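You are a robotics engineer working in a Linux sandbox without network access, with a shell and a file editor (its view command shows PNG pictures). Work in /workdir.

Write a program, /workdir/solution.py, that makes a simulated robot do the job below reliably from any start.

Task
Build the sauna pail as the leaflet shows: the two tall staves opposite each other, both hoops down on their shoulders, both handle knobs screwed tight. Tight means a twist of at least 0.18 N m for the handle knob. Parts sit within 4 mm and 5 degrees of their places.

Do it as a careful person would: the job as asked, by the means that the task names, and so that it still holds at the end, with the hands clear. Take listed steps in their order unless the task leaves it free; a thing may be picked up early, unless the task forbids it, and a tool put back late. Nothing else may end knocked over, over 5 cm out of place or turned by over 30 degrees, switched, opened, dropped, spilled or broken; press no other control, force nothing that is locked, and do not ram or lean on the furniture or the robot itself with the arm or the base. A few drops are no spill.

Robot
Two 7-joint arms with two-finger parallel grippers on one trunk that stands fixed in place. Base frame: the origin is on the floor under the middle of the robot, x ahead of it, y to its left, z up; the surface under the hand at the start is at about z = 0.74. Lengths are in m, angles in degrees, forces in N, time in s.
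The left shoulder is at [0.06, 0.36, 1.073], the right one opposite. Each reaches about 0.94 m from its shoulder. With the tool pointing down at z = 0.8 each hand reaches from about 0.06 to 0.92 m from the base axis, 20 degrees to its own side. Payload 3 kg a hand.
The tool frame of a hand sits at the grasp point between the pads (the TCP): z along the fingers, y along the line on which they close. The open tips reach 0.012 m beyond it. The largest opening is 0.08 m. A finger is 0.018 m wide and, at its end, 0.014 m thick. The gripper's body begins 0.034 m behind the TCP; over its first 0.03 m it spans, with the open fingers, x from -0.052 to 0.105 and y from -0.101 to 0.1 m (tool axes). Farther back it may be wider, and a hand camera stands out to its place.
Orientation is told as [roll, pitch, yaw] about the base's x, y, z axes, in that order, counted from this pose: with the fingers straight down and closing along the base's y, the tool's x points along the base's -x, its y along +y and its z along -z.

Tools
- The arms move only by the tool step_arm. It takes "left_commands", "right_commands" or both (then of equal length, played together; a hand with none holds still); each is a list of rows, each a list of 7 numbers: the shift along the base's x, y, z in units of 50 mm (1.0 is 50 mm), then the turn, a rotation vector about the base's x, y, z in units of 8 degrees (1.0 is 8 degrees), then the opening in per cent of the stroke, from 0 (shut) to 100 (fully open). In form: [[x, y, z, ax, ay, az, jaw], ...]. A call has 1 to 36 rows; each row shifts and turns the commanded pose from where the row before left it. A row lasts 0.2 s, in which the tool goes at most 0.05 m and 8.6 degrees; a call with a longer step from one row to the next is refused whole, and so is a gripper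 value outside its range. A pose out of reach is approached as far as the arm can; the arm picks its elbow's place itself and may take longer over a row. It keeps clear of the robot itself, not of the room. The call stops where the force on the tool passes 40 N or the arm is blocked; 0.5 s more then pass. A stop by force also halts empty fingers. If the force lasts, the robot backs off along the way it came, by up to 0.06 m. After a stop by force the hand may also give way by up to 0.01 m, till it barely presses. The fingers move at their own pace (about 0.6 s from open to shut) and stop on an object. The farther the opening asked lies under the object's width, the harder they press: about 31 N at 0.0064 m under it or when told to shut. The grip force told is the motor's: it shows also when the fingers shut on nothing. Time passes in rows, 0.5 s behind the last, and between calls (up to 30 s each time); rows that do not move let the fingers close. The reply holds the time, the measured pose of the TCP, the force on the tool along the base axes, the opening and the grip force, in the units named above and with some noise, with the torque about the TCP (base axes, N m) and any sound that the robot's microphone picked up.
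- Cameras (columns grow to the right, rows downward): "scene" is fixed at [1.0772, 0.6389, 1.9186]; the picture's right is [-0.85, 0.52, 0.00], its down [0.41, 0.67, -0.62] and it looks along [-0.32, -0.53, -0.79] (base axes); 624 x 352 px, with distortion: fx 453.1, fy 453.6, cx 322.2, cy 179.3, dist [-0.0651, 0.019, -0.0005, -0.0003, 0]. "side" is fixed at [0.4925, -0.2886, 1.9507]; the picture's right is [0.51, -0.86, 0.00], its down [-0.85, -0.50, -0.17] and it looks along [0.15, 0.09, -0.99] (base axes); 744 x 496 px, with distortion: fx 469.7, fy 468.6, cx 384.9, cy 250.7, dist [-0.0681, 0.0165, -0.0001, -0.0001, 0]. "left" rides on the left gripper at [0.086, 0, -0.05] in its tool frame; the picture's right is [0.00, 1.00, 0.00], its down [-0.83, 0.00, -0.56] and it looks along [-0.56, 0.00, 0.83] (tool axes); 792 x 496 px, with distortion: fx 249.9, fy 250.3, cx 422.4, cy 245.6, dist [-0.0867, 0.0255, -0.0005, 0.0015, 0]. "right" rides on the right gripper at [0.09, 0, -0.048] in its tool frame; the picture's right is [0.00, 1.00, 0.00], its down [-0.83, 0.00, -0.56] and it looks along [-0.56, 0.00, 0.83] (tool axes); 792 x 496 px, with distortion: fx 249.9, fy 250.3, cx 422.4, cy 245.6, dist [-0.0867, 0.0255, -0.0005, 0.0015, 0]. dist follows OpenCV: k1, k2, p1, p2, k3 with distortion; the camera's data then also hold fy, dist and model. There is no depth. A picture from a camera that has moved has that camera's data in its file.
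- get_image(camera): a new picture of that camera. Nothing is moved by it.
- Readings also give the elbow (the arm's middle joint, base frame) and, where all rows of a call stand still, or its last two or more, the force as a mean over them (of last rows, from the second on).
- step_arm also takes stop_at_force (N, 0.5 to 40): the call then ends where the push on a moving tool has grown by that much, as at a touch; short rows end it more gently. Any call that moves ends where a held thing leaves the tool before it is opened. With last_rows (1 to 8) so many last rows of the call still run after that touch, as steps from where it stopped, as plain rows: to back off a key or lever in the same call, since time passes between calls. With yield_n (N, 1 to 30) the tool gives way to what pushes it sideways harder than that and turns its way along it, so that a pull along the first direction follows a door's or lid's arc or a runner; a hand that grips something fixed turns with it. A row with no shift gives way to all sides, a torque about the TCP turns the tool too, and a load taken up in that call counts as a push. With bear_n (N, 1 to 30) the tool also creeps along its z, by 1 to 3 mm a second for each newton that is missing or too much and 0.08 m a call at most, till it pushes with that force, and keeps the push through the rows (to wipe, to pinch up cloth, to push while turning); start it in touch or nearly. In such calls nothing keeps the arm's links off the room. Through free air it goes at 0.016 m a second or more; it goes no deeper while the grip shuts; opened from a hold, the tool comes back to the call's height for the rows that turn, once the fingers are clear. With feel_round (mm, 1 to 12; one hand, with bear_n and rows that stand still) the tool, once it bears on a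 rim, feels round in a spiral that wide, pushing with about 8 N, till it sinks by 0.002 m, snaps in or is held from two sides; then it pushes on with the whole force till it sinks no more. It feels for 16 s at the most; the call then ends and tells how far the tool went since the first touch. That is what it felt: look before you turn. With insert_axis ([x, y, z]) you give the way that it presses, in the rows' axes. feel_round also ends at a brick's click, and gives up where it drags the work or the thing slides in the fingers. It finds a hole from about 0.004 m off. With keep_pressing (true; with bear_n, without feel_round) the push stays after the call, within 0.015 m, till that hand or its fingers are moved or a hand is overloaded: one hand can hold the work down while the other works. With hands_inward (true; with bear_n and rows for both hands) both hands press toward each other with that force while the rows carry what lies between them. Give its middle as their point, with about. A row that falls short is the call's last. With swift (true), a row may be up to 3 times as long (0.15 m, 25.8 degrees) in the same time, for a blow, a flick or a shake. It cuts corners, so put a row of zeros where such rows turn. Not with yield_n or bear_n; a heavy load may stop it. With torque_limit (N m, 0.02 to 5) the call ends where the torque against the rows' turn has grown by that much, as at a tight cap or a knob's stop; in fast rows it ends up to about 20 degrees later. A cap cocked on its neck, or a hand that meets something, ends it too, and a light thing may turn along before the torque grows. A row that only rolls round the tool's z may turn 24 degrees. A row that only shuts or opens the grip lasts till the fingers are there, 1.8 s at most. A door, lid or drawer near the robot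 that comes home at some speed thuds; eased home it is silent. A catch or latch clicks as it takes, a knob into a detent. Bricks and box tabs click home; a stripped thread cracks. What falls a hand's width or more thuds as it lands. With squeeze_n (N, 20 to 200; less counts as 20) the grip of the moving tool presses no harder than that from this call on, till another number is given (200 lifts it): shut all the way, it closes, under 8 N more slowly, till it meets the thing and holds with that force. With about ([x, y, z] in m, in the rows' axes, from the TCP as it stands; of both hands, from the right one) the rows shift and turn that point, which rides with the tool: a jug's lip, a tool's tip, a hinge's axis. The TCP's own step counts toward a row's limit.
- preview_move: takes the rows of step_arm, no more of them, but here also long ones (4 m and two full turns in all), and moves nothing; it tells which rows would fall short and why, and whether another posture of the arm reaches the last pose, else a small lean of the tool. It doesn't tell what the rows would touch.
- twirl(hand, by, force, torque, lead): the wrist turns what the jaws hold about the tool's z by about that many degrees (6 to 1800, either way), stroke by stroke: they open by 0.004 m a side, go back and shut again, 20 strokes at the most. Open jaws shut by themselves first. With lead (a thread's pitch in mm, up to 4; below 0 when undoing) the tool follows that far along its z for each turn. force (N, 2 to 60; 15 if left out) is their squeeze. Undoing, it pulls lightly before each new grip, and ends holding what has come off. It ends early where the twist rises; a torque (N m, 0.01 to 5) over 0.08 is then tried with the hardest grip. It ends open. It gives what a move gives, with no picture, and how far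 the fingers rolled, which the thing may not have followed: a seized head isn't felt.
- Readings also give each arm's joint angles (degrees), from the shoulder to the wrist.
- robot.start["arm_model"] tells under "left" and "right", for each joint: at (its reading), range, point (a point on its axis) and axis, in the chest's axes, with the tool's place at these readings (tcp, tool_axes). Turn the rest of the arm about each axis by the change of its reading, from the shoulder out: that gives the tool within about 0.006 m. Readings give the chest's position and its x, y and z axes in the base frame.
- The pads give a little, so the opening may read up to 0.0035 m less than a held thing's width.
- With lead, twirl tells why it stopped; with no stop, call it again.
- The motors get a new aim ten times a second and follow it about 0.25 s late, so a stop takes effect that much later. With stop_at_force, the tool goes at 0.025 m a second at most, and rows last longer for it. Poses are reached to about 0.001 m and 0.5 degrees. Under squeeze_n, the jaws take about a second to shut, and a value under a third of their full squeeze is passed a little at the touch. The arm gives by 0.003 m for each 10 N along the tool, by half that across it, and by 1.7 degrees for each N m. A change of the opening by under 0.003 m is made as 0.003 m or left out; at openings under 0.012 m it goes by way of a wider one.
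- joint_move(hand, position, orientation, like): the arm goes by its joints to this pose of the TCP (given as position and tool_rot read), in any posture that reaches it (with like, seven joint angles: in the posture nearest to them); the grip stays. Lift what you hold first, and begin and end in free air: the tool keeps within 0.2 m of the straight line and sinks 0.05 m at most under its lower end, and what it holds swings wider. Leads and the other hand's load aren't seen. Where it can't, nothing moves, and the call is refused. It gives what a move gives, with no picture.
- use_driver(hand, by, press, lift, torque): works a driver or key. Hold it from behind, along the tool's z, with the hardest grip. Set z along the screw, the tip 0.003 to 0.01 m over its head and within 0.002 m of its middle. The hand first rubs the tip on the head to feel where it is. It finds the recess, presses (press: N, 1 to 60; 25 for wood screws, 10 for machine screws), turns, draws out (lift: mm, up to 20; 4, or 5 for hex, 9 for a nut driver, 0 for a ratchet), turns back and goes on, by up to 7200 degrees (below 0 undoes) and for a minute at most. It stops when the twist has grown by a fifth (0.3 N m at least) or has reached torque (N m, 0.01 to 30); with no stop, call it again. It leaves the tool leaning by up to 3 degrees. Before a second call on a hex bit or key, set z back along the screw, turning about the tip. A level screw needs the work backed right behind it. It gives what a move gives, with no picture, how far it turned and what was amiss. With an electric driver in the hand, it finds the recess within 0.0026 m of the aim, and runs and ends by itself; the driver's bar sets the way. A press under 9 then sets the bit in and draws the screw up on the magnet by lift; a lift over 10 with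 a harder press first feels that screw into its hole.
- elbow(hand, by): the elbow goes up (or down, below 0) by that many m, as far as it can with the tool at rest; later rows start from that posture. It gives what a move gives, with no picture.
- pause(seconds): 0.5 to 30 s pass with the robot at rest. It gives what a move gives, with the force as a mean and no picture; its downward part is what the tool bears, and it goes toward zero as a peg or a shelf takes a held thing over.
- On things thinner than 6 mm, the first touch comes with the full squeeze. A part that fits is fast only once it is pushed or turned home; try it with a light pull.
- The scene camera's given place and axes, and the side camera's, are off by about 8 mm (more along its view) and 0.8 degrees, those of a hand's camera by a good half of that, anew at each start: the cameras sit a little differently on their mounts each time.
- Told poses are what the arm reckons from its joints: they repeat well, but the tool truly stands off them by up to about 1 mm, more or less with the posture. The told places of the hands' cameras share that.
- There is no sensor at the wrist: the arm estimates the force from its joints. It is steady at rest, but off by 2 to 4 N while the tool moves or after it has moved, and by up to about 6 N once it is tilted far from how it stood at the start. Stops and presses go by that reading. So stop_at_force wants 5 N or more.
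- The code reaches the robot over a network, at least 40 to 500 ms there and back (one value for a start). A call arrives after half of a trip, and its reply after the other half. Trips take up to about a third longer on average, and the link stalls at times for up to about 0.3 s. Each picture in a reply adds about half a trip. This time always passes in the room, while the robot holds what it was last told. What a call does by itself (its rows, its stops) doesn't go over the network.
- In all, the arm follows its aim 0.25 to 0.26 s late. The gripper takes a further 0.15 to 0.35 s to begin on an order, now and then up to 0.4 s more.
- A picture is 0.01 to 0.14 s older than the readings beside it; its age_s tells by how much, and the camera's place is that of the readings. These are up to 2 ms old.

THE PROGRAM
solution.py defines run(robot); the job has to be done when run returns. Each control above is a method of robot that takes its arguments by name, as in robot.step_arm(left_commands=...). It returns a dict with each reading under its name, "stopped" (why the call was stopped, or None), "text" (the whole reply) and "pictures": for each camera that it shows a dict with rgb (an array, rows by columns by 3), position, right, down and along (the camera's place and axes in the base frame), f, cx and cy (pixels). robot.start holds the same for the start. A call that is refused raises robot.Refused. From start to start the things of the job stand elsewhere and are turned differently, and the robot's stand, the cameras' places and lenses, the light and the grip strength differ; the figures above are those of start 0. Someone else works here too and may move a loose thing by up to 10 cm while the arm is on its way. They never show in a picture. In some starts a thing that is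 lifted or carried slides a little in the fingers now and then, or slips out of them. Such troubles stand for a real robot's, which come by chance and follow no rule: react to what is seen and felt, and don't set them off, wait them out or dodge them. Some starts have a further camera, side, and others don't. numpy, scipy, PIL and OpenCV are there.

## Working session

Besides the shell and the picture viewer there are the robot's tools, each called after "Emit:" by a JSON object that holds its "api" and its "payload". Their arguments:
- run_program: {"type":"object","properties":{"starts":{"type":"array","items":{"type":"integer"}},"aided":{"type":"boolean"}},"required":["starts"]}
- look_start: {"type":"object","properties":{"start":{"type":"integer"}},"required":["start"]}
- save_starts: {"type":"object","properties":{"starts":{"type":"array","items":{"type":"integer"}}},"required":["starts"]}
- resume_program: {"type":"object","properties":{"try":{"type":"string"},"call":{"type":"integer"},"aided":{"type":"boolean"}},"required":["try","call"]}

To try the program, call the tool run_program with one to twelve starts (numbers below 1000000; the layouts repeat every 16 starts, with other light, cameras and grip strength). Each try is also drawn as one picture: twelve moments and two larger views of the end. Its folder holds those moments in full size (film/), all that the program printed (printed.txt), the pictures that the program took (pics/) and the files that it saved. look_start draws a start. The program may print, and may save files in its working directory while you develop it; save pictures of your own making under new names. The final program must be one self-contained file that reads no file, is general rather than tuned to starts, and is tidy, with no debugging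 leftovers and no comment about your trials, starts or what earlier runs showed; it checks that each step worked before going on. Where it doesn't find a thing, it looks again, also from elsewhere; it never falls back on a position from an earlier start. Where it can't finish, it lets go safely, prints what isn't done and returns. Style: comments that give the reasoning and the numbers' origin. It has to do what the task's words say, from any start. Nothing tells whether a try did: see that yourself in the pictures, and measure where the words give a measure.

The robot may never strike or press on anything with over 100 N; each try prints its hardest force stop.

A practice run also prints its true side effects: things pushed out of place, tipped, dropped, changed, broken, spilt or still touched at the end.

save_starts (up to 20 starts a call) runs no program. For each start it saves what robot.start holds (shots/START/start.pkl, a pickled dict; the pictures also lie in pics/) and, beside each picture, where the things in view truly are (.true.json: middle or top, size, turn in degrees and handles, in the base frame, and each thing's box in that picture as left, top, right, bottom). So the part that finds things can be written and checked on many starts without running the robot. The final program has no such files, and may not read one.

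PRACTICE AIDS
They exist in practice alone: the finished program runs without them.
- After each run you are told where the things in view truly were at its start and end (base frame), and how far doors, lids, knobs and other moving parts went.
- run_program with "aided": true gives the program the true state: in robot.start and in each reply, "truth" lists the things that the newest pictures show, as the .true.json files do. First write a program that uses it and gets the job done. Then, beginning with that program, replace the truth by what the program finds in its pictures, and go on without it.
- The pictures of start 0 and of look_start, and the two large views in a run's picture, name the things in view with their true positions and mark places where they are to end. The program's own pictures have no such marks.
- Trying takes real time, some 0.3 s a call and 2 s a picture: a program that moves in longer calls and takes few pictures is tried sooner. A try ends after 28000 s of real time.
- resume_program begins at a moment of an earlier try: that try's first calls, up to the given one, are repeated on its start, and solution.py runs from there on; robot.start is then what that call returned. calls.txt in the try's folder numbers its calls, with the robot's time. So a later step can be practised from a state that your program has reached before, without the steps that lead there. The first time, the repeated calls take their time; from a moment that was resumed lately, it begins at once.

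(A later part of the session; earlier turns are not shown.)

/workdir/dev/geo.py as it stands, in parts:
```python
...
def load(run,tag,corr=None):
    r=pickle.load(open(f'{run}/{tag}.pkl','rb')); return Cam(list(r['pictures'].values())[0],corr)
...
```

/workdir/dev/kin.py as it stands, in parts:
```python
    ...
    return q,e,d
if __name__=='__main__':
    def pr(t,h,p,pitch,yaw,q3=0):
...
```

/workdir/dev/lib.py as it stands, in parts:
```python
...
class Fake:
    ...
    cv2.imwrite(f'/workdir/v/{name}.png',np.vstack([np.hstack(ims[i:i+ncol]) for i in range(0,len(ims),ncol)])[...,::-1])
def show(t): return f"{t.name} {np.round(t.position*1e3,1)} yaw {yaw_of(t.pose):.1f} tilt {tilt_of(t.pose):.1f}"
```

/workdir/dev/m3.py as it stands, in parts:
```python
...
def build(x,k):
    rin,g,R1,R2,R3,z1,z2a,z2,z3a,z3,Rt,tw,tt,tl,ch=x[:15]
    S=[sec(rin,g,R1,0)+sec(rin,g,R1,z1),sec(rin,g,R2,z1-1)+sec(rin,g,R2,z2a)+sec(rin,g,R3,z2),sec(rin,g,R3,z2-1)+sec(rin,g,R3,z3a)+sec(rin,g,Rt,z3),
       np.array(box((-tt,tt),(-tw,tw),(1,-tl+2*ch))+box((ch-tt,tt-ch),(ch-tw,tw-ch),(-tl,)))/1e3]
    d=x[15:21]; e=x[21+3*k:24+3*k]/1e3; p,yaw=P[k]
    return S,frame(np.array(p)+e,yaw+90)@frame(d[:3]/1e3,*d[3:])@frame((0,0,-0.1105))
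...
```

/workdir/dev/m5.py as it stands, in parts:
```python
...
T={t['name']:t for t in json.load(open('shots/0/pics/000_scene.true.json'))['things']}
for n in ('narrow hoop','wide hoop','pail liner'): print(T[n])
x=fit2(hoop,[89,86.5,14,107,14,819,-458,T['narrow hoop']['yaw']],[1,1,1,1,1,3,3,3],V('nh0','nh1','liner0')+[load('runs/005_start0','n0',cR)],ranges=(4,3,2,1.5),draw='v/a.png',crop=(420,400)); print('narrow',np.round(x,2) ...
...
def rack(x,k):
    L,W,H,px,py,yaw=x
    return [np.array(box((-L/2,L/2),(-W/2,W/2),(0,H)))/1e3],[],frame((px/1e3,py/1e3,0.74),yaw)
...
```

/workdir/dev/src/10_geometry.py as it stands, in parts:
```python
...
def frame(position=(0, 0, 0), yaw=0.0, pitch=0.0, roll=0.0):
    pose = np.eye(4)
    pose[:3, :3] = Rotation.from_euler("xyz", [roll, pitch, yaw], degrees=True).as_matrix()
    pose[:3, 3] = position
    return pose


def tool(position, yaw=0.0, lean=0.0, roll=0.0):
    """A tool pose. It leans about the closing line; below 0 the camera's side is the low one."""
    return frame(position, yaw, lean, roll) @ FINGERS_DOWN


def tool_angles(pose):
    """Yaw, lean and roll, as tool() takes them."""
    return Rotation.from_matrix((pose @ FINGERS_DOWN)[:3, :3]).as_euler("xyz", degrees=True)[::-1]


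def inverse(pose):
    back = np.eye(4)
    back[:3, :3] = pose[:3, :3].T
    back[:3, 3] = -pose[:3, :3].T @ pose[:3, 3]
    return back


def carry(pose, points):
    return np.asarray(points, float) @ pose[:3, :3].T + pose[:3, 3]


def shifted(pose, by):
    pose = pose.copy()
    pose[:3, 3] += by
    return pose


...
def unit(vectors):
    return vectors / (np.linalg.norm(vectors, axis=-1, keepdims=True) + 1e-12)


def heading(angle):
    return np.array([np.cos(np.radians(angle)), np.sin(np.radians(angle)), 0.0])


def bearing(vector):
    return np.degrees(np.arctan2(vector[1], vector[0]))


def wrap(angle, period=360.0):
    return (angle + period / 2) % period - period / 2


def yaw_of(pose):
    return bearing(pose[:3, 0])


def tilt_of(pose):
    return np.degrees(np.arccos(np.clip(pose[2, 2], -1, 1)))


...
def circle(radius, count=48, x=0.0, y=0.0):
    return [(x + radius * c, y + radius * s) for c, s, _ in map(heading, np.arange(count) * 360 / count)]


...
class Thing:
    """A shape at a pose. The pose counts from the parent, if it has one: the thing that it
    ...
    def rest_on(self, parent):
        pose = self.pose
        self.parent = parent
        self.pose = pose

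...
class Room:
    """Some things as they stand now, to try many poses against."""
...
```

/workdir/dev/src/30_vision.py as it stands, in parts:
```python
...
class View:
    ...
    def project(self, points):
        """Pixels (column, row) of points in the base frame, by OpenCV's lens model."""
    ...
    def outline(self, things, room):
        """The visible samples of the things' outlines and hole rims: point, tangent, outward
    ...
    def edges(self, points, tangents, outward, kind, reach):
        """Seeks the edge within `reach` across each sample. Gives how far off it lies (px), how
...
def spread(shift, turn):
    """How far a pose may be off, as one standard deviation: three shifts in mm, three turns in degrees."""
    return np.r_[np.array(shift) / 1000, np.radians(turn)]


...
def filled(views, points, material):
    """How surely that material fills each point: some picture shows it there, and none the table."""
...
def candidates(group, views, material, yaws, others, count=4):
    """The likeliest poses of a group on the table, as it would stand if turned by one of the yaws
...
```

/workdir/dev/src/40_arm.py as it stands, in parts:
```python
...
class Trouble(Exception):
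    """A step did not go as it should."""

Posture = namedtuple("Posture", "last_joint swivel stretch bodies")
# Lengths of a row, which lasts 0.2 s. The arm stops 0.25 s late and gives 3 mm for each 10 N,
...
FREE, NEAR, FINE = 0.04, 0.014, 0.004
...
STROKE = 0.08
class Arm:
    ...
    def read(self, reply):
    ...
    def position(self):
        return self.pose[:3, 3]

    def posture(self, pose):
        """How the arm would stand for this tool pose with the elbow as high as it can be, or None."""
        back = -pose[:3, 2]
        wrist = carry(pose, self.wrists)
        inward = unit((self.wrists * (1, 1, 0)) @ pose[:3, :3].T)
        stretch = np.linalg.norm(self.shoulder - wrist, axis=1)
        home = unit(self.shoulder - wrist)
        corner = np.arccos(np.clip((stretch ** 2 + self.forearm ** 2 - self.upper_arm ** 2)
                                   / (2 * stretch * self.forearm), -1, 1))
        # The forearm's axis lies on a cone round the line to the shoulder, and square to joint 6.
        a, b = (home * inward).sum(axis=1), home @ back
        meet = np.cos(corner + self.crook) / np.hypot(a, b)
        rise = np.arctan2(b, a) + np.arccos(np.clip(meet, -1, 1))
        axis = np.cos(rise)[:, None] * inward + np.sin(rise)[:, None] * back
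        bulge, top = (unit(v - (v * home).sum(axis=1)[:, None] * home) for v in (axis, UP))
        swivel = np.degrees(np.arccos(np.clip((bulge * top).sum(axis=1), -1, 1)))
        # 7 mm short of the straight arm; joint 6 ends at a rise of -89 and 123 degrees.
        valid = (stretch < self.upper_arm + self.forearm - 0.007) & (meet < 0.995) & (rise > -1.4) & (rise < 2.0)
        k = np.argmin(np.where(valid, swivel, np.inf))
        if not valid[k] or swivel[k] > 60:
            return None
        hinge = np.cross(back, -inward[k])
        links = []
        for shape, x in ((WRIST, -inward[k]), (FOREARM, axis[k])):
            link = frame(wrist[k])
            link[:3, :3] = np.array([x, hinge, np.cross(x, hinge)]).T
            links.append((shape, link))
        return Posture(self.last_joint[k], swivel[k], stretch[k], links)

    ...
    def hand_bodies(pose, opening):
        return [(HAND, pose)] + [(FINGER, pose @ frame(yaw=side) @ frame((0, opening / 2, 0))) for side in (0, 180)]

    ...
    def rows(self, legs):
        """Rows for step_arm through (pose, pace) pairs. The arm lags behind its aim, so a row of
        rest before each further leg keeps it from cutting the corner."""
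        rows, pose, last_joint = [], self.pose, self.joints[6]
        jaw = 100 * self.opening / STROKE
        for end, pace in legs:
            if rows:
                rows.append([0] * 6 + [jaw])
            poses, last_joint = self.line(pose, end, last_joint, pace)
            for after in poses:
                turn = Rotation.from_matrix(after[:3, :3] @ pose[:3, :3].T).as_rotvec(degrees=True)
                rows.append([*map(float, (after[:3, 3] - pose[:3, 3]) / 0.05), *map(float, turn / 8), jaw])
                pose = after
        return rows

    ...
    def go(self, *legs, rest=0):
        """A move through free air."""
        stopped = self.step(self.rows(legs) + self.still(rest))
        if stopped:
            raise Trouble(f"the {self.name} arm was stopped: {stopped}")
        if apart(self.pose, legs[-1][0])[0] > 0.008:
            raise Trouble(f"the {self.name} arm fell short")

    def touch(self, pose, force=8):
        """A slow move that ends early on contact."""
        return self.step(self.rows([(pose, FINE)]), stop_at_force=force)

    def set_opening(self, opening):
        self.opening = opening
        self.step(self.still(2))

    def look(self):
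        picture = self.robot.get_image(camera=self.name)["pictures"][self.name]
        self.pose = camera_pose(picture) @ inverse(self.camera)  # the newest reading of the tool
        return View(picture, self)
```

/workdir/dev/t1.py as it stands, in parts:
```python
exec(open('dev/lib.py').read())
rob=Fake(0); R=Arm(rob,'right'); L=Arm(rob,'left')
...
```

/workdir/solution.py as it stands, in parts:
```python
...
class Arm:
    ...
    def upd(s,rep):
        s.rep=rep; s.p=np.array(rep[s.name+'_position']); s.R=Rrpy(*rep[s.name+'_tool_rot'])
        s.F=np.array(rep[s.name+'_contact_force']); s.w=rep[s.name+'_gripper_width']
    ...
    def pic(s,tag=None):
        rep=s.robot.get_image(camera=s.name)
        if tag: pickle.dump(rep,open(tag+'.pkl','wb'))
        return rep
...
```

View /workdir/v/a.png

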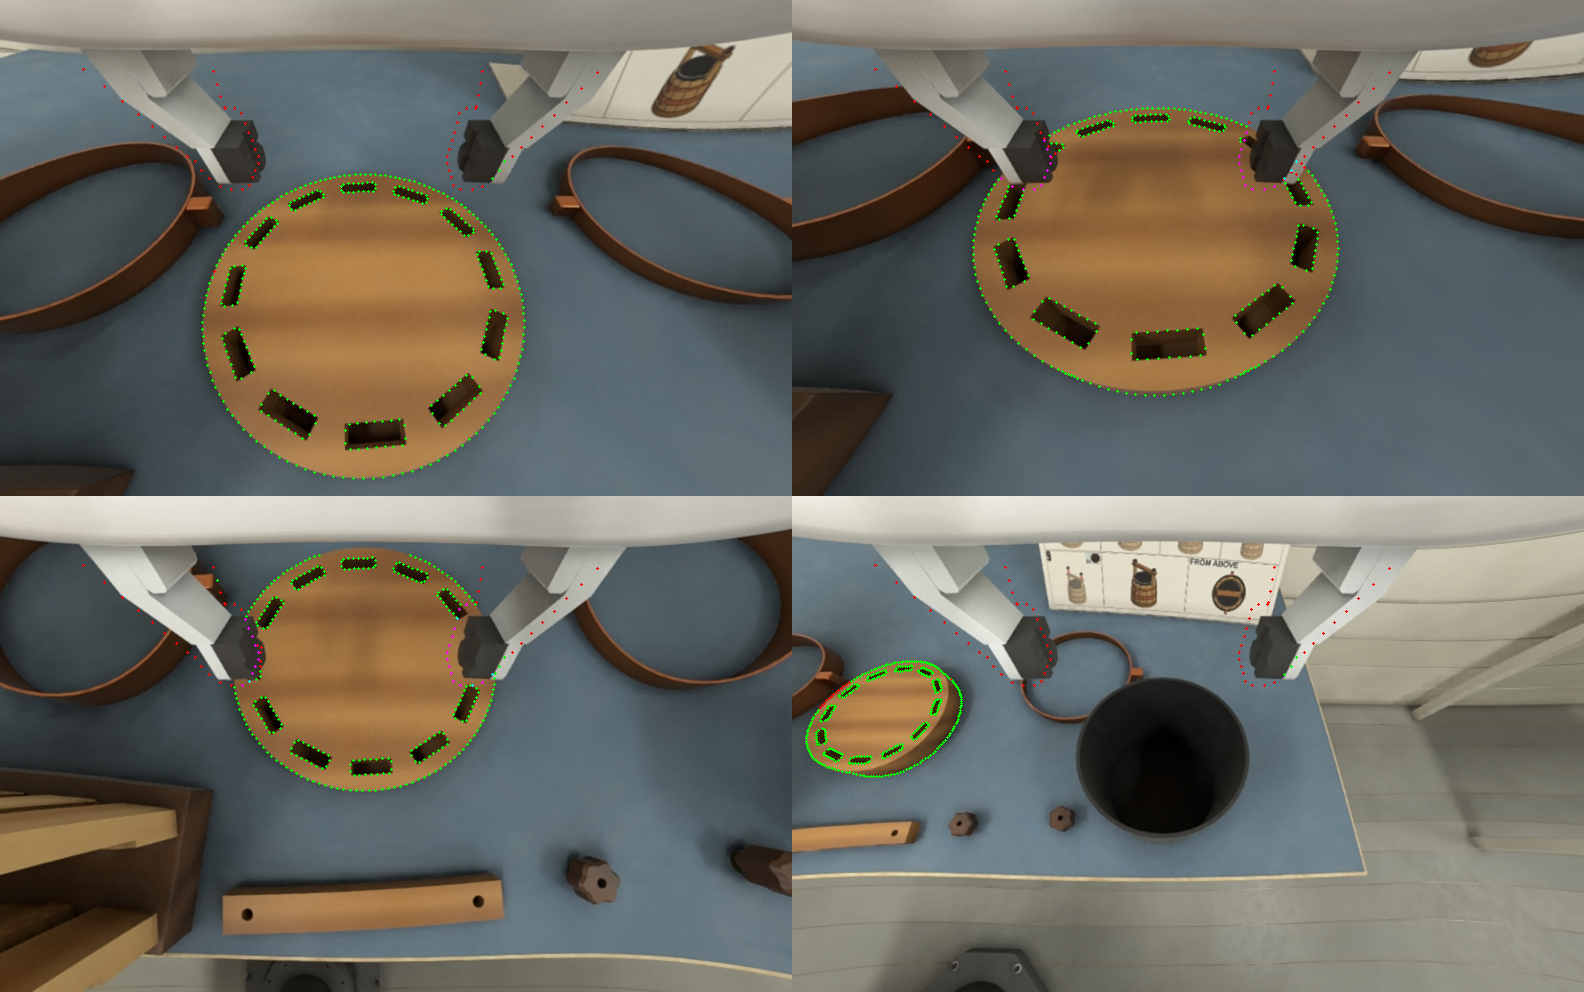

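```bash
cd /workdir && cat > dev/src/50_bench.py <<'EOF'


# ------------------------------------------------------------------ the bench
# What is known of the things, and the skills that all steps share: travel, look, pick and place.

Grip = namedtuple("Grip", "pose width opening cost")  # the pose is the tool's, in the thing's frame
SURE = 0.7  # share of matched outline; right poses make about 0.9, wrong ones under 0.5
CLEAR = 0.016  # kept round the hand and its load on the way
CEILING = 1.2
# Flat pads fix a held thing but for sliding along them and turning about the closing line.
IN_HAND = spread((1.5, 0.6, 1.5), (0.5, 2, 0.7))


class Bench:
    def __init__(self, robot):
        self.robot = robot
        self.left, self.right = Arm(robot, "left"), Arm(robot, "right")
        self.things = []

    def group(self, thing):
        return [thing] + [t for t in self.things if t.parent is thing]

    def room(self, without=()):
        return Room(t for t in self.things if t not in without)

    # -------------------------------------------------------------- keeping clear

    @staticmethod
    def gaps(arm, pose, opening, room, load=None):
        """Free space from the arm and its load to each thing and, last, to the table; None out of reach."""
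        posture = arm.posture(pose)
        if posture is None:
            return None
        bodies = arm.hand_bodies(pose, opening) + posture.bodies
        if load is not None:
            bodies.append((load.shape, pose @ load.local))
        return np.r_[room.gaps(bodies), min(carry(p, s.corners)[:, 2].min() for s, p in bodies) - TABLE]

    def column(self, arm, pose, opening, room, rise):
        """As gaps, for the hand coming straight down to a pose from `rise` above it, and what
        that posture costs: a swivelled elbow, an arm near its full stretch."""
        gaps = []
        for height in np.linspace(rise, 0, 2 + int(rise / 0.06)):
            gaps.append(self.gaps(arm, shifted(pose, height * UP), opening, room))
            if gaps[-1] is None:
                return None, np.inf
        postures = [arm.posture(shifted(pose, height * UP)) for height in (0, rise)]
        return np.min(gaps, axis=0), max((p.swivel / 30) ** 2 + max(0, p.stretch - 0.69) / 0.02 for p in postures)

    def route(self, arm, goal):
        """Legs to a tool pose: straight up, across, straight down; the shortest way that is clear."""
        room, opening = self.room([arm.held]), arm.width if arm.held else max(arm.width, arm.opening)
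        ends = [arm.pose, goal]

        def clear(pose):
            gaps = self.gaps(arm, pose, opening, room, arm.held)
            return gaps is not None and gaps.min() >= CLEAR

        def raised(pose, z):
            while z > pose[2, 3] and arm.posture(shifted(pose, (z - pose[2, 3]) * UP)) is None:
                z -= 0.005
            return shifted(pose, max(0, z - pose[2, 3]) * UP)

        def passable(poses):
            path, last_joint = [], arm.joints[6]
            for a, b in zip(poses, poses[1:]):
                line, last_joint = arm.line(a, b, last_joint, 0.02, 10)
                path += line
            return all(clear(pose) for first in (3, 1, 0, 2) for pose in path[first::4])

        ways = []
        for z in np.arange(min(p[2, 3] for p in ends), CEILING, 0.015):
            start, end = (raised(p, z) for p in ends)
            if clear(start) and clear(end):
                a, b = start[:3, 3], end[:3, 3]
                climb = 1.5 * (a[2] + b[2])  # up and down are slower, and a low load falls less far
                ways.append((climb + np.linalg.norm(b - a), start, None, end))
                for middle, angle, size in itertools.product((a, (a + b) / 2, b), range(0, 360, 45), (0.07, 0.14)):
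                    via = middle + size * heading(angle)
                    ways.append((climb + 0.1 + np.linalg.norm(via - a) + np.linalg.norm(b - via), start, via, end))
        ways.sort(key=lambda way: way[0])
        for _, start, via, end in ways[:400] + [way for way in ways[400:] if way[2] is None]:
            poses = [start, end]
            if via is not None:
                line, _ = arm.line(start, end, arm.joints[6], 0.02)
                before, after = (np.linalg.norm(via - p[:3, 3]) for p in poses)
                turned = line[int((len(line) - 1) * before / (before + after))]
                poses.insert(1, shifted(turned, via - turned[:3, 3]))
            if passable(poses):
                legs = [(start, NEAR)] * (start[2, 3] > arm.pose[2, 3] + 0.001) + [(p, FREE) for p in poses[1:]]
                return legs + [(goal, NEAR)] * (end[2, 3] > goal[2, 3] + 0.001)
        raise Trouble(f"no clear way for the {arm.name} arm")

    def travel(self, arm, goal):
        arm.go(*self.route(arm, goal), rest=1)
        # The arm swivels its elbow down to get round its joints' limits, and leaves it there.
        posture = arm.posture(arm.pose)
        if posture is not None and arm.elbow[2] < posture.elbow[2] - 0.015:
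            arm.read(self.robot.elbow(hand=arm.name, by=float(posture.elbow[2] - arm.elbow[2])))

    def park(self, arm):
        """Off to the arm's own side, short of the table and above everything on it."""
        self.travel(arm, tool((0.45, np.copysign(0.5, arm.shoulder[1]), 1.12)))

    # -------------------------------------------------------------- looking

    def match(self, thing, views):
        return match(self.group(thing), views, self.things)[0]

    def track(self, thing, views, freedom=STANDING, reach=0.004, pivot=None):
        """Corrects the thing's pose, if the pictures show it near where it is thought to be."""
        before = thing.pose
        fit(thing, views, self.things, freedom, reach, pivot)
        if self.match(thing, views) >= SURE:
            return True
        thing.pose = before
        return False

    def search(self, thing, views, period=360, material=WARM, freedom=STANDING):
        """Looks all over the table for a thing that repeats itself after turning by `period`."""
        before, group = thing.pose, self.group(thing)
        others = [t for t in self.things if t not in group]
        fine = period <= 60  # slots and lobes don't show in the rough search, so try them here
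        best = SURE, None
        for pose in candidates(group, views, material, [0] if fine else range(0, period, 4), others):
            for turn in np.arange(3) * period / 3 if fine else [0]:
                thing.pose = frame(pose[:3, 3], turn) @ frame(-pose[:3, 3]) @ pose
                fit(thing, views, others + group, freedom, reach=0.008)
                share, count = match(group, views, others + group)
                if count >= 12 and share > best[0] and Room(others).gaps([(thing.shape, thing.pose)]).min(initial=1) > -0.003:
                    best = share, thing.pose
        thing.pose = before if best[1] is None else best[1]
        return best[1] is not None

    def viewpoint(self, arm, target, yaw, lean, height):
        """A tool pose over the target, or as near to that as the arm can safely get."""
        inward = unit((arm.shoulder - target) * (1, 1, 0))
        for rise, back in sorted(itertools.product(np.arange(0, 0.25, 0.05), repeat=2), key=sum):
            pose = tool(target + back * inward + (height + rise) * UP, yaw, lean)
            gaps, cost = self.column(arm, pose, STROKE, self.room([arm.held]), 0.05)
            if cost < 1 and gaps.min() >= 0.025:
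                return pose
        return None

    def views_of(self, arm, target, angles, height):
        views = []
        for yaw, lean in angles:
            pose = self.viewpoint(arm, target, yaw, lean, height)
            if pose is not None:
                self.travel(arm, pose)
                views.append(arm.look())
        return views

    # -------------------------------------------------------------- handling

    def pick(self, arm, thing, grip):
        """Hovers over the thing, looks once more, and takes it."""
        owner = thing.parent or thing
        top = carry(thing.pose, thing.shape.corners)[:, 2].max()
        rise = max(0.0, top - (thing.pose @ grip.pose)[2, 3]) + 0.035  # the fingertips stay 20 mm over it
        arm.opening = grip.opening
        self.travel(arm, shifted(thing.pose @ grip.pose, rise * UP))
        if not self.track(owner, [arm.look()]):
            raise Trouble(f"the {owner.name} is not where it was")
        pose = thing.pose @ grip.pose
        arm.go((shifted(pose, rise * UP), NEAR), (pose, 0.01))
        arm.set_opening(0.0)
        if abs(arm.width - grip.width) > 0.003:
            raise Trouble(f"missed the {thing.name}")
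        arm.held = thing
        thing.parent, thing.local = arm, inverse(grip.pose)

    def release(self, arm, opening, parent=None, local=None):
        thing, arm.held = arm.held, None
        thing.rest_on(parent)
        if local is not None:
            thing.local = local
        arm.set_opening(opening)
EOF
cat > dev/src/60_job.py <<'EOF'


# ------------------------------------------------------------------ the job

def stave_grips(tall):
    """Across the thickness near the top, either way round. Leaning the hand over, and gripping
    5 mm off the middle, lets it pass close by a tall stave's neck."""
    z, width = (NECK_HEIGHT - 0.009, 0.0115) if tall else (STAVE_HEIGHT - 0.014, 0.012)
    angles = [(-20, 0), (-30, 0), (-40, 0)] if tall else [(0, 0), (-14, 0), (14, 0), (-30, 0.005)]
    return [Grip(tool(-offset * heading(yaw) + (0.0003, 0, z), yaw, lean), width, 0.036, abs(lean) / 60)
            for yaw in (-90, 90) for lean, offset in angles]


STAVE_GRIPS = {SHORT: stave_grips(False), TALL: stave_grips(True)}
STAVE_LIFT = TENON + STAVE_HEIGHT + 0.02  # takes a tenon over the short staves
SNUG = 0.003  # the least gap between the hand and what it works beside


class Job(Bench):
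    def __init__(self, robot):
        super().__init__(robot)
        on_table = frame(TABLE * UP)
        self.pail = Thing("pail", BOTTOM, on_table)
        self.rack = Thing("rack", RACK, on_table)
        self.wide = Thing("wide hoop", WIDE_HOOP, on_table)
        self.narrow = Thing("narrow hoop", NARROW_HOOP, on_table)
        self.liner = Thing("liner", LINER, on_table)
        self.bar = Thing("handle bar", BAR, on_table)
        self.knobs = [Thing("knob", KNOB, on_table) for _ in range(2)]
        self.staves = [Thing("short stave", SHORT, slot, self.rack) for slot in RACK_SLOTS]
        self.filled = {}  # slot number: stave; the tall staves go into 0 and 6

    # -------------------------------------------------------------- finding the parts

    def overview(self):
        """Pictures of the table from above everything on it, with the hand turned three ways."""
        views = []
        for x, y, yaw in ((0.6, -0.4, 0), (0.7, -0.2, -70), (0.6, 0.05, 10), (0.7, -0.2, 100)):
            self.right.go((tool((x, y, 1.11), yaw), FREE), rest=1)
            views.append(self.right.look())
        return views

    def find_parts(self):
        for arm in (self.left, self.right):
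            arm.go((shifted(arm.pose, (1.12 - arm.position[2]) * UP), FREE))
        self.park(self.left)
        views = self.overview()
        # The camera's mount is unknown so far: find the bottom in one picture, then fit both to all.
        if not self.search(self.pail, views[:1], 30, freedom=spread((10, 10, 8), (0.5, 0.5, 10))):
            raise Trouble("the pail's bottom is not to be seen")
        self.pail.pose = frame(self.pail.position * (1, 1, 0) + TABLE * UP, yaw_of(self.pail.pose))
        self.things.append(self.pail)
        for count in range(1, len(views) + 1):
            fit(self.pail, views[:count], self.things, reach=0.012, calibrate=True)
        self.things += [self.rack] + self.staves
        if not self.search(self.rack, views):
            raise Trouble("the rack is not to be seen")
        neck = [(0, 0, z) for z in np.linspace(STAVE_HEIGHT + 0.02, NECK_HEIGHT - 0.01, 5)]
        necks = filled(views, np.array([carry(s.pose, neck) for s in self.staves]), WARM).mean(axis=1)
        for k in np.argsort(necks)[-2:]:
            self.staves[k].name, self.staves[k].shape = "tall stave", TALL
        for thing, period, material in [(self.liner, 10, BLACK), (self.wide, 180, WARM), (self.narrow, 180, WARM),
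                                        (self.bar, 180, WARM)] + [(knob, 60, WARM) for knob in self.knobs]:
            if not self.search(thing, views, period, material):
                raise Trouble(f"the {thing.name} is not to be seen")
            self.things.append(thing)
        self.calibrate(self.right, [(180, -20), (70, 0), (-50, -25)], views)

    def calibrate(self, arm, angles, views=()):
        """Close looks at the bottom's slots from several sides tell how the camera sits on the hand."""
        views = list(views) + self.views_of(arm, self.pail.position, angles, 0.13)
        fit(self.pail, views, self.things, reach=0.006, calibrate=True)
        if self.match(self.pail, views) < SURE:
            raise Trouble("the pictures of the bottom don't agree")

    # -------------------------------------------------------------- staves

    def plan_staves(self):
        """The cheapest (stave, grip, slot) sequence in the leaflet's order, or None. Whether a grip
        can be used depends on which staves stand near it then, in the rack and in the pail."""
        arm = self.right
        waiting = [s for s in self.staves if s.parent is self.rack]
        sites = [Thing("slot", TALL if k % 6 == 0 else SHORT, slot, self.pail) for k, slot in enumerate(SLOTS)] + waiting
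        others = [t for t in self.things if t not in self.staves]
        ways = {}
        for k, site in enumerate(sites):
            room = Room(sites + others)
            for n, grip in enumerate(STAVE_GRIPS[site.shape] if k not in self.filled else []):
                rise = 0.08 if site.shape is TALL and k < 12 else STAVE_LIFT
                gaps, cost = self.column(arm, site.pose @ grip.pose, grip.opening, room, rise)
                if gaps is not None and gaps[len(sites):].min() > SNUG:
                    ways[k, n] = cost + grip.cost, {m for m in range(len(sites)) if m != k and gaps[m] < SNUG}
        moves = {}
        for (source, n), (slot, m) in itertools.product(ways, ways):
            if slot < 12 <= source and n == m and sites[source].shape is sites[slot].shape:
                (one, beside), (two, near) = ways[source, n], ways[slot, n]
                moves.setdefault((source, slot), []).append((one + two, n, (beside | near) - {source, slot}))
        known = {}

        def best(taken):
            empty = [[k for k in ks if k not in taken] for ks in ((0, 6), range(1, 6), range(7, 12))]
            slots = empty[0] or next((side for side in empty[1:] if 0 < len(side) < 5), empty[1] + empty[2])
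            if slots and taken not in known:
                known[taken] = np.inf, None
                for source, slot in itertools.product(taken, slots):
                    free = [(cost, n) for cost, n, blocks in moves.get((source, slot), []) if taken.isdisjoint(blocks)]
                    if free:
                        cost, n = min(free)
                        after, rest = best(taken ^ {source, slot})
                        cost += after + 0.5 * ({(slot - 1) % 12, (slot + 1) % 12} <= taken)  # a tight fit
                        if cost < known[taken][0]:
                            known[taken] = cost, [(sites[source], STAVE_GRIPS[sites[source].shape][n], slot)] + rest
            return known[taken] if slots else (0.0, [])

        return best(frozenset(self.filled) | frozenset(range(12, len(sites))))

    def choose_handle(self):
        """Numbers the slots so that the tall staves stand about 25 degrees left of the right arm's
        line of reach: then its last joint has room for all the others."""
        start = self.pail.pose
        wish = bearing(self.pail.position - self.right.shoulder) + 25
        for turn in sorted(range(0, 360, 30), key=lambda t: abs(wrap(yaw_of(start) + t - wish)))[:4]:
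            self.pail.pose = start @ frame(yaw=turn)
            if self.plan_staves()[1] is not None:
                return True
        return False

    def sight(self, arm):
        """Looks at the held thing and the pail together, so that most errors of the camera cancel."""
        views = [arm.look()]
        self.track(arm.held, views, IN_HAND, pivot=arm.pose)
        if not self.track(self.pail, views):
            raise Trouble("the pail is not where it was")
        self.track(arm.held, views, IN_HAND, pivot=arm.pose)

    def set_stave(self, stave, grip, slot):
        arm = self.right
        self.pick(arm, stave, grip)

        def holding(out, up):
            return self.pail.pose @ SLOTS[slot] @ frame((out, 0, up)) @ inverse(stave.local)

        # The staves are wedges: 6 mm further out there are 3 mm more between the neighbours.
        self.travel(arm, holding(0.006, 0.06 if stave.shape is TALL else STAVE_LIFT))
        self.sight(arm)
        arm.go((holding(0.006, 0.06 if stave.shape is TALL else STAVE_LIFT), NEAR), (holding(0.006, TENON + 0.006), NEAR), rest=1)
        self.sight(arm)
        arm.go((holding(0, TENON + 0.004), FINE))
        arm.touch(holding(0, -0.004))
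        short = arm.position[2] - holding(0, 0)[2, 3]
        if short > 0.003:
            raise Trouble("the stave doesn't go in")
        self.release(arm, grip.opening, self.pail, SLOTS[slot])
        self.filled[slot] = stave

    def set_staves(self):
        _, plan = self.plan_staves()
        for stave, grip, slot in plan:
            self.set_stave(stave, grip, slot)
EOF
cat > dev/src/90_run.py <<'EOF'


def run(robot):
    job = Job(robot)
    job.find_parts()
    job.choose_handle()
    job.set_staves()
EOF
python - <<'EOF'
p='/workdir/dev/src/40_arm.py'; s=open(p).read()
s=s.replace('"last_joint swivel stretch bodies"','"last_joint swivel stretch elbow bodies"')
s=s.replace('''        return Posture(self.last_joint[k], swivel[k], stretch[k], links)''','''        elbow = wrist[k] + self.forearm * (np.cos(corner[k]) * home[k] + np.sin(corner[k]) * bulge[k])
        return Posture(self.last_joint[k], swivel[k], stretch[k], elbow, links)''')
open(p,'w').write(s)
EOF
cat > dev/t2.py <<'EOF'
# offline: plan the staves on the true layouts
exec(open('dev/lib.py').read())
import sys
def truejob(k):
    J=Job(Fake(k)); T=json.load(open(f'shots/{k}/pics/000_scene.true.json'))['things']; D={t['name']:t for t in T}
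    def put(t,n): t.pose=frame((*D[n]['centre'][:2],TABLE),D[n]['yaw'])
    put(J.pail,'pail bottom'); put(J.wide,'wide hoop'); put(J.narrow,'narrow hoop'); put(J.liner,'pail liner')
    S=[t for t in T if 'stave' in t['name']]; yaw=np.mean([t['yaw'] for t in S])+90
    c=np.mean([t['centre'] for t in S],0)-0.0045*heading(yaw); J.rack.pose=frame((c[0],c[1],TABLE),yaw)
    for s in J.staves:
        t=min(S,key=lambda t:np.hypot(*(t['centre'][:2]-s.position[:2])))
        if 'tall' in t['name']: s.shape=TALL; s.name='tall stave'
    J.things=[J.pail,J.rack,J.wide,J.narrow,J.liner]+J.staves
    return J
if __name__=='__main__':
  for k in map(int,sys.argv[1:]):
    J=truejob(k); d=J.pail.position-J.right.shoulder; d[2]=0; n=np.linalg.norm(d)
    if n>0.705: J.pail.pose=shifted(J.pail.pose,-d/n*(n-0.70))
    base=J.pail.pose
    for turn in range(0,360,30):
        J.pail.pose=base@frame(yaw=turn); a=yaw_of(J.pail.pose)
        if 5<a<100:
            t=time.time(); c,plan=J.plan_staves()
            print(k,f'd={n:.3f} phi0={a:.0f} cost={c:.1f} t={time.time()-t:.1f}',[(J.staves.index(s),'%d/%d'%tuple(np.round(tool_angles(g.pose)[:2])),j) for s,g,j in plan] if plan else None)
EOF
python dev/t2.py 0 1 4
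```

```text
0 d=0.704 phi0=34 cost=13.2 t=0.7 [(7, '-90/-20', 6), (6, '-90/-40', 0), (10, '-90/-30', 7), (11, '90/0', 8), (2, '-90/0', 9), (3, '-90/14', 10), (5, '90/-30', 11), (0, '-90/-30', 1), (8, '-90/-14', 2), (9, '-90/0', 3), (1, '-90/0', 4), (4, '90/-30', 5)]
0 d=0.704 phi0=64 cost=inf t=0.6 None
0 d=0.704 phi0=94 cost=inf t=0.6 None
1 d=0.683 phi0=11 cost=14.0 t=0.8 [(7, '-90/-20', 0), (6, '-90/-40', 6), (4, '-90/-30', 1), (8, '-90/-14', 2), (2, '-90/0', 3), (3, '-90/0', 4), (5, '90/-30', 5), (0, '-90/-30', 7), (10, '90/0', 8), (1, '-90/0', 9), (9, '-90/0', 10), (11, '90/-30', 11)]
1 d=0.683 phi0=41 cost=12.4 t=0.8 [(7, '-90/-20', 0), (6, '-90/-40', 6), (4, '-90/-30', 7), (8, '-90/-14', 8), (2, '-90/0', 9), (3, '-90/0', 10), (5, '90/-30', 11), (0, '-90/-30', 1), (10, '90/0', 2), (1, '-90/0', 3), (9, '-90/0', 4), (11, '90/-30', 5)]
1 d=0.683 phi0=71 cost=inf t=0.7 None
4 d=0.738 phi0=16 cost=15.9 t=0.7 [(7, '-90/-30', 0), (6, '-90/-40', 6), (4, '-90/-30', 1), (1, '-90/-14', 2), (3, '-90/0', 3), (2, '-90/0', 4), (5, '90/-30', 5), (0, '-90/-30', 7), (8, '-90/-14', 8), (9, '-90/0', 9), (10, '90/0', 10), (11, '90/-30', 11)]
4 d=0.738 phi0=46 cost=inf t=0.6 None
4 d=0.738 phi0=76 cost=inf t=0.5 None
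```

```bash
cd /workdir && head -5 runs/005_start0/calls.txt | cut -c1-200; ls runs/005_start0/pics | head -8; cat > dev/debug.py <<'EOF'


# ===================== DEV ONLY =====================
import pickle, time, base64, traceback
_run = run
class Tap:
    def __init__(s, robot): s.r = robot; s.n = 0; s.clock = 0; s.start = robot.start; s.Refused = robot.Refused; s.log = open('log.txt', 'w')
    def __getattr__(s, name):
        def call(**kw):
            rep = getattr(s.r, name)(**kw); s.n += 1; s.clock = rep.get('clock', s.clock); s.last = rep
            h = kw.get('hand') or ('left' if 'left_commands' in kw else 'right')
            if name != 'get_image' and h + '_position' in rep:
                s.log.write(f"#{s.n} t={s.clock:.1f} {name} {h} rows={len(kw.get(h + '_commands', []))} { {k: v for k, v in kw.items() if 'commands' not in k and k != 'hand'} } p={rep[h + '_position']} r={rep[h + '_tool_rot']} F={rep[h + '_contact_force']} M={rep[h + '_moment']} w={rep[h + '_gripper_width']} g={rep[h + '_gripper_force']} q={np.round(rep[h + '_joint angles']).astype(int).tolist()} stop={rep['stopped']}\n")
                extra = [l for l in rep['text'].splitlines() if l.strip() and not l.split(':')[0].strip().startswith(('left_', 'right_', 'clock', 'chest'))]
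                if extra: s.log.write('    ' + ' | '.join(extra)[:600] + '\n')
            else: s.log.write(f"#{s.n} {name} {kw if name == 'get_image' else rep.get('text', '')[:300]}\n")
            s.log.flush()
            return rep
        return call
def say(*a): TAP.log.write('  > ' + ' '.join(map(str, a)) + '\n'); TAP.log.flush()
def show(t): return f"{t.name} {np.round(t.position*1e3,1)} yaw {yaw_of(t.pose):.1f} tilt {tilt_of(t.pose):.1f}"
def delta(a, b):
    d = inverse(a) @ b; return f"{np.round(d[:3,3]*1e3,1)} {np.round(Rotation.from_matrix(d[:3,:3]).as_rotvec(degrees=True),1)}"
SHAPES = {k: v for k, v in list(globals().items()) if isinstance(v, Shape)}
class Pick(pickle.Pickler):
    def persistent_id(s, o):
        if isinstance(o, Shape): return next((k for k, v in SHAPES.items() if v is o), None)
        if isinstance(o, Tap): return 'robot'
class Unpick(pickle.Unpickler):
    def persistent_load(s, k): return TAP if k == 'robot' else SHAPES[k]
def plain(job):
    ts = job.things
    def ref(v):
        if isinstance(v, Thing): return ('T', next(i for i, t in enumerate(allt) if t is v))
        if isinstance(v, Arm): return ('A', v.name)
        if isinstance(v, list): return ('L', [ref(x) for x in v])
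        if isinstance(v, dict): return ('D', {k: ref(x) for k, x in v.items()})
        return ('V', v)
    allt = [job.pail, job.rack, job.wide, job.narrow, job.liner, job.bar] + job.knobs + job.staves
    T = [(t.name, next((k for k, v in SHAPES.items() if v is t.shape), None), t.local, ref(t.parent)) for t in allt]
    J = {k: ref(v) for k, v in vars(job).items() if k not in ('robot', 'left', 'right', 'views')}
    A = {a.name: {k: ref(v) for k, v in vars(a).items() if k != 'robot'} for a in (job.left, job.right)}
    return dict(T=T, J=J, A=A)
def restore(job, st):
    allt = [job.pail, job.rack, job.wide, job.narrow, job.liner, job.bar] + job.knobs + job.staves
    def de(r):
        k, v = r
        return allt[v] if k == 'T' else getattr(job, v) if k == 'A' else [de(x) for x in v] if k == 'L' else {a: de(x) for a, x in v.items()} if k == 'D' else v
    for t, (n, s, l, p) in zip(allt, st['T']): t.name, t.shape, t.local, t.parent = n, SHAPES[s] if s else t.shape, l, de(p)
    for k, v in st['J'].items(): setattr(job, k, de(v))
    for n, a in st['A'].items():
        for k, v in a.items(): setattr(getattr(job, n), k, de(v))
def checkpoint(tag):
    if TAP: pickle.dump(plain(JOB), open(f'state_{TAP.n:03d}.pkl', 'wb')); say('STATE', TAP.n, tag)
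def overlay(view, group, things, scale=1.5):
    P, T, O, K, _ = view.outline(group, Room(things + view.hand)); im = cv2.resize(view.lens['rgb'], None, fx=scale, fy=scale, interpolation=cv2.INTER_CUBIC)
    if len(P):
        off, slope, c = view.edges(P, T, O, K, 0.002); u = (view.project(P) + .5) * scale - .5
        ok = (np.abs(off) < np.maximum(1.3, 0.0009 * np.linalg.norm(slope, axis=1))) & (c > 1.5 * FAINT)
        for p, g, k in zip(u, ok, K): cv2.circle(im, (int(round(p[0])), int(round(p[1]))), 1, ((0, 255, 0) if k < 2 else (0, 255, 255)) if g else ((255, 0, 0) if k < 2 else (255, 0, 255)), -1)
    return np.ascontiguousarray(im[::-1, ::-1])
def hook(cls, name, after=None, before=None):
    if not hasattr(cls, name): return
    old = getattr(cls, name)
    def new(self, *a, **k):
        c = before(self, *a, **k) if before else None
        r = old(self, *a, **k)
        if after: after(self, c, r, *a, **k)
        return r
    setattr(cls, name, new)
def _looked(arm, c, view):
    view.n = TAP.n; lens = dict(view.lens); lens['rgb'] = cv2.imencode('.png', lens['rgb'])[1]
    pickle.dump(dict(lens=lens, arm=arm.name, state=plain(JOB)), open(f'look_{TAP.n:03d}.pkl', 'wb'))
def _tracked(job, c, ok, thing, views, *a, **k):
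    m = match(job.group(thing), views, job.things)
    say('track', thing.name, 'ok' if ok else 'FAILED', f'{m[0]:.2f} n={m[1]:.0f}', 'moved', delta(c, thing.pose), '->', show(thing))
def _searched(job, c, ok, thing, views, *a, **k):
    ts = job.things + [t for t in job.group(thing) if t not in job.things]; m = match(job.group(thing), views, ts)
    say('search', ok, f'{m[0]:.2f} n={m[1]:.0f}', show(thing))
TAP = JOB = None
def install():
    hook(Arm, 'look', _looked)
    hook(Bench, 'track', _tracked, lambda j, t, *a, **k: t.pose)
    hook(Bench, 'search', _searched)
    hook(Bench, 'travel', lambda j, c, r, arm, goal, *a, **k: say('arrived', delta(goal, arm.pose), 'posture', (lambda p: p and (round(p.last_joint), round(p.swivel), round(p.stretch, 3), np.round(p.elbow, 2)))(arm.posture(goal)), 'elbow', np.round(arm.elbow, 2)))
    hook(Job, 'calibrate', lambda j, c, r, arm, *a, **k: say('mount', arm.name, delta(np.eye(4), arm.mount), show(j.pail)))
    for n in MARKS: hook(Job, n, before=lambda j, *a, n=n, **k: checkpoint(n + ' ' + ' '.join(x.name if isinstance(x, Thing) else str(np.round(tool_angles(x.pose))) if isinstance(x, Grip) else str(x) if isinstance(x, int) else '' for x in a)))
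    old = Trouble.__init__
    def init(self, *a): old(self, *a); say('TROUBLE', *a)
    Trouble.__init__ = init
MARKS = ['choose_handle', 'bring_near', 'set_stave', 'set_hoop', 'set_liner', 'set_bar', 'set_knob', 'inspect']
def run(robot):
    global TAP
    TAP = Tap(robot); install(); old = Job.__init__
    def init(self, robot):
        global JOB
        JOB = self
        if RESUME:
            now = robot.start; st, first, n = pickle.loads(base64.b64decode(RESUME)); robot.start = first; TAP.n = n
            old(self, robot); restore(self, st)
        else: old(self, robot)
    Job.__init__ = init
    try: (MAIN if 'MAIN' in globals() else _run)(TAP)
    except Exception: say(traceback.format_exc()); print(traceback.format_exc()[-700:])
    checkpoint('end'); print('calls', TAP.n, 'clock', TAP.clock, 'cpu', round(time.process_time()))
EOF
cat > dev/build.py <<'EOF'
# usage: build.py final | dev [main.py] [run_folder call]
import sys,glob,pickle,base64,re,shutil
src=''.join(open(f).read() for f in sorted(glob.glob('/workdir/dev/src/*.py')))
if sys.argv[1]!='final':
    args=sys.argv[2:]; src+=open('/workdir/dev/debug.py').read()
    if args and args[0].endswith('.py'): src+=open(args.pop(0)).read()
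    res=None
    if args:
        st=pickle.load(open(f'{args[0]}/state_{int(args[1]):03d}.pkl','rb'))
        first=pickle.load(open('/workdir/shots/0/start.pkl','rb'))
        for p in first['pictures'].values(): p.pop('rgb')
        res=base64.b64encode(pickle.dumps((st,first,int(args[1])))).decode()
    src+=f'\nRESUME = {res!r}\n'
compile(src,'solution.py','exec'); open('/workdir/solution.py','w').write(src)
EOF
python dev/build.py dev
```

```text
1 1.8 s step_arm
2 4.0 s step_arm
3 5.0 s step_arm
4 5.9 s step_arm
5 6.9 s step_arm
000_left.json
000_left.png
000_right.json
000_right.png
000_scene.json
000_scene.png
000_side.json
000_side.png
```

Emit:
{"api": "run_program", "payload": {"starts": [0]}}

```text
start 0: the program ran to its end; ended at 3 s after 2 calls; force stops 0; side effects: none; picture: runs/006_start0/film.png
truly, at the start (base frame, m): pail bottom middle [0.74, -0.18, 0.754], turned -86.0 degrees; tall handle stave middle [0.648, 0.231, 0.866], turned 85.0 degrees; short stave middle [0.557, -0.026, 0.819], turned 85.0 degrees; short stave middle [0.562, 0.026, 0.819], turned 85.0 degrees; short stave middle [0.567, 0.079, 0.819], turned 85.0 degrees; short stave middle [0.572, 0.132, 0.819], turned 85.0 degrees; short stave middle [0.577, 0.185, 0.819], turned 85.0 degrees; tall handle stave middle [0.643, 0.178, 0.866], turned 85.0 degrees; short stave middle [0.582, 0.237, 0.819], turned 85.0 degrees; short stave middle [0.623, -0.033, 0.819], turned 85.0 degrees; short stave middle [0.628, 0.02, 0.819], turned 85.0 degrees; short stave middle [0.633, 0.073, 0.819], turned 85.0 degrees; short stave middle [0.638, 0.126, 0.819], turned 85.0 degrees; wide hoop middle [0.805, 0.055, 0.752], turned -88.0 degrees; narrow hoop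 middle [0.819, -0.458, 0.747], turned -91.0 degrees; pail liner middle [0.632, -0.595, 0.809], turned -89.0 degrees
truly, at the end (base frame, m): pail bottom middle [0.74, -0.18, 0.754], turned -86.0 degrees; tall handle stave middle [0.648, 0.231, 0.866], turned 85.0 degrees; short stave middle [0.557, -0.026, 0.819], turned 85.0 degrees; short stave middle [0.562, 0.026, 0.819], turned 85.0 degrees; short stave middle [0.567, 0.079, 0.819], turned 85.0 degrees; short stave middle [0.572, 0.132, 0.819], turned 85.0 degrees; short stave middle [0.577, 0.185, 0.819], turned 85.0 degrees; tall handle stave middle [0.643, 0.178, 0.866], turned 85.0 degrees; short stave middle [0.582, 0.237, 0.819], turned 85.0 degrees; short stave middle [0.623, -0.033, 0.819], turned 85.0 degrees; short stave middle [0.628, 0.02, 0.819], turned 85.0 degrees; short stave middle [0.633, 0.073, 0.819], turned 85.0 degrees; short stave middle [0.638, 0.126, 0.819], turned 85.0 degrees; wide hoop middle [0.805, 0.055, 0.752], turned -88.0 degrees; narrow hoop middle [0.819, -0.458, 0.747], turned -91.0 degrees; pail liner middle [0.632, -0.595, 0.809], turned -89.0 degrees
elf.park(self.left)
    ~~~~~~~~~^^^^^^^^^^^
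  File "solution.py", line 794, in park
    self.travel(arm, tool((0.45, np.copysign(0.5, arm.shoulder[1]), 1.12)))
    ~~~~~~~~~~~^^^^^^^^^^^^^^^^^^^^^^^^^^^^^^^^^^^^^^^^^^^^^^^^^^^^^^^^^^^^
  File "solution.py", line 1102, in new
    r = old(self, *a, **k)
  File "solution.py", line 786, in travel
    arm.go(*self.route(arm, goal), rest=1)
            ~~~~~~~~~~^^^^^^^^^^^
  File "solution.py", line 781, in route
    legs = [(start, NEAR)] * (start[2, 3] > arm.pose[2, 3] + 0.001) + [(p, FREE) for p in poses[1:]]
           ~~~~~~~~~~~~~~~~^~~~~~~~~~~~~~~~~~~~~~~~~~~~~~~~~~~~~~~~
TypeError: can't multiply sequence by non-int of type 'numpy.bool'

calls 2 clock 2.7 cpu 1
```

```bash
cd /workdir && wc -l dev/src/*.py dev/debug.py && python - <<'EOF'
p='/workdir/dev/src/50_bench.py'; s=open(p).read()
s=s.replace('''                legs = [(start, NEAR)] * (start[2, 3] > arm.pose[2, 3] + 0.001) + [(p, FREE) for p in poses[1:]]
                return legs + [(goal, NEAR)] * (end[2, 3] > goal[2, 3] + 0.001)
''','''                return [(start, NEAR)] + [(pose, FREE) for pose in poses[1:]] + [(goal, NEAR)]
''')
open(p,'w').write(s)
p='/workdir/dev/src/40_arm.py'; s=open(p).read()
s=s.replace('''        for end, pace in legs:
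            if rows:
''','''        for end, pace in legs:
            if np.allclose(end, pose, atol=1e-4):
                continue
            if rows:
''')
open(p,'w').write(s)
EOF
cat > dev/mock.py <<'EOF'
# offline dry run of the motion logic: ideal robot, no pictures
import sys
__name__='mock'; exec(open('dev/t2.py').read())
class Mock(Fake):
    class Refused(Exception): pass
    def __init__(s,k): super().__init__(k); s.t=0; s.n=0; s.pics=0; s.maxsw=0
    def reply(s):
        r={'stopped':None,'text':'','clock':s.t}
        for a in (s.job.left,s.job.right):
            y,p,ro=tool_angles(a.pose); po=a.posture(a.pose); q=list(a.joints)
            if po: q[6]=po.last_joint
            r.update({a.name+'_position':a.position,a.name+'_tool_rot':[ro,p,y],a.name+'_gripper_width':a.width,a.name+'_contact_force':[0,0,0],a.name+'_moment':[0,0,0],a.name+'_joint angles':q,a.name+'_elbow':po.elbow if po else a.elbow})
        return r
    def step_arm(s,left_commands=None,right_commands=None,**k):
        a=s.job.left if left_commands else s.job.right; rows=left_commands or right_commands; s.t+=0.8+0.2*len(rows); s.n+=1
        if 'stop_at_force' in k or 'bear_n' in k: s.t+=0
        P=a.pose.copy()
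        for r in rows:
            assert np.linalg.norm(r[:3])<=1 and np.linalg.norm(r[3:6])*8<=8.6,r
            P[:3,3]+=np.array(r[:3])*.05; P[:3,:3]=Rotation.from_rotvec(np.array(r[3:6])*8,degrees=True).as_matrix()@P[:3,:3]
            po=a.posture(P)
            if po is None: print('   !! unreachable',np.round(P[:3,3],3),np.round(tool_angles(P)))
            else: s.maxsw=max(s.maxsw,po.swivel)
        a.pose=P; a.width=rows[-1][6]*0.0008 or s.grip
        return s.reply()
    def elbow(s,**k): return s.reply()
    def pause(s,**k): return s.reply()
    def twirl(s,**k): return s.reply()
def mockjob(k):
    J=truejob(k); M=Mock(k); M.job=J; J.robot=J.left.robot=J.right.robot=M
    def look(a): M.pics+=1; return None
    Arm.look=look; Bench.track=lambda *a,**k:True
    old=Bench.pick
    def pick(self,arm,thing,grip): self.robot.grip=grip.width; return old(self,arm,thing,grip)
    if not hasattr(Bench,'_p'): Bench.pick=pick; Bench._p=1
    for a in (J.left,J.right): a.go((shifted(a.pose,(1.12-a.position[2])*UP),FREE))
    J.park(J.left)
    return J,M
if sys.argv[0].endswith('mock.py'):
  for k in map(int,sys.argv[1:]):
    J,M=mockjob(k); t=time.time()
    print(len(J.views_of(J.right,J.pail.position,[(180,-20),(70,0),(-50,-25)],0.13)))
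    print(J.choose_handle(),yaw_of(J.pail.pose))
    for s,g,j in J.plan_staves()[1]:
        M.maxsw=0; t0=M.t; c=time.time(); J.set_stave(s,g,j); print(J.staves.index(s),np.round(tool_angles(g.pose)[:2]),j,f'swivel {M.maxsw:.0f} t={M.t-t0:.0f} cpu={time.time()-c:.1f}')
    print(k,M.t,M.n,M.pics,time.time()-t)
EOF
python dev/mock.py 0
```

```text
  215 dev/src/10_geometry.py
   85 dev/src/20_kit.py
  247 dev/src/30_vision.py
  144 dev/src/40_arm.py
  178 dev/src/50_bench.py
  159 dev/src/60_job.py
    7 dev/src/90_run.py
  105 dev/debug.py
 1140 total
3
True 33.999999999999986
7 [-90. -20.] 6 swivel 2 t=24 cpu=0.1
6 [-90. -40.] 0 swivel 3 t=21 cpu=0.1
10 [-90. -30.] 7 swivel 3 t=28 cpu=0.3
11 [90.  0.] 8 swivel 17 t=28 cpu=0.2
2 [-90.   0.] 9 swivel 3 t=23 cpu=0.1
3 [-90.  14.] 10 swivel 13 t=28 cpu=0.3Traceback (most recent call last):
  File "/workdir/dev/mock.py", line 45, in <module>
    M.maxsw=0; t0=M.t; c=time.time(); J.set_stave(s,g,j); print(J.staves.index(s),np.round(tool_angles(g.pose)[:2]),j,f'swivel {M.maxsw:.0f} t={M.t-t0:.0f} cpu={time.time()-c:.1f}')
                                      ~~~~~~~~~~~^^^^^^^
  File "solution", line 1014, in set_stave
  File "solution", line 787, in travel
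  File "solution", line 784, in route
mock.Trouble: no clear way for the right arm
```

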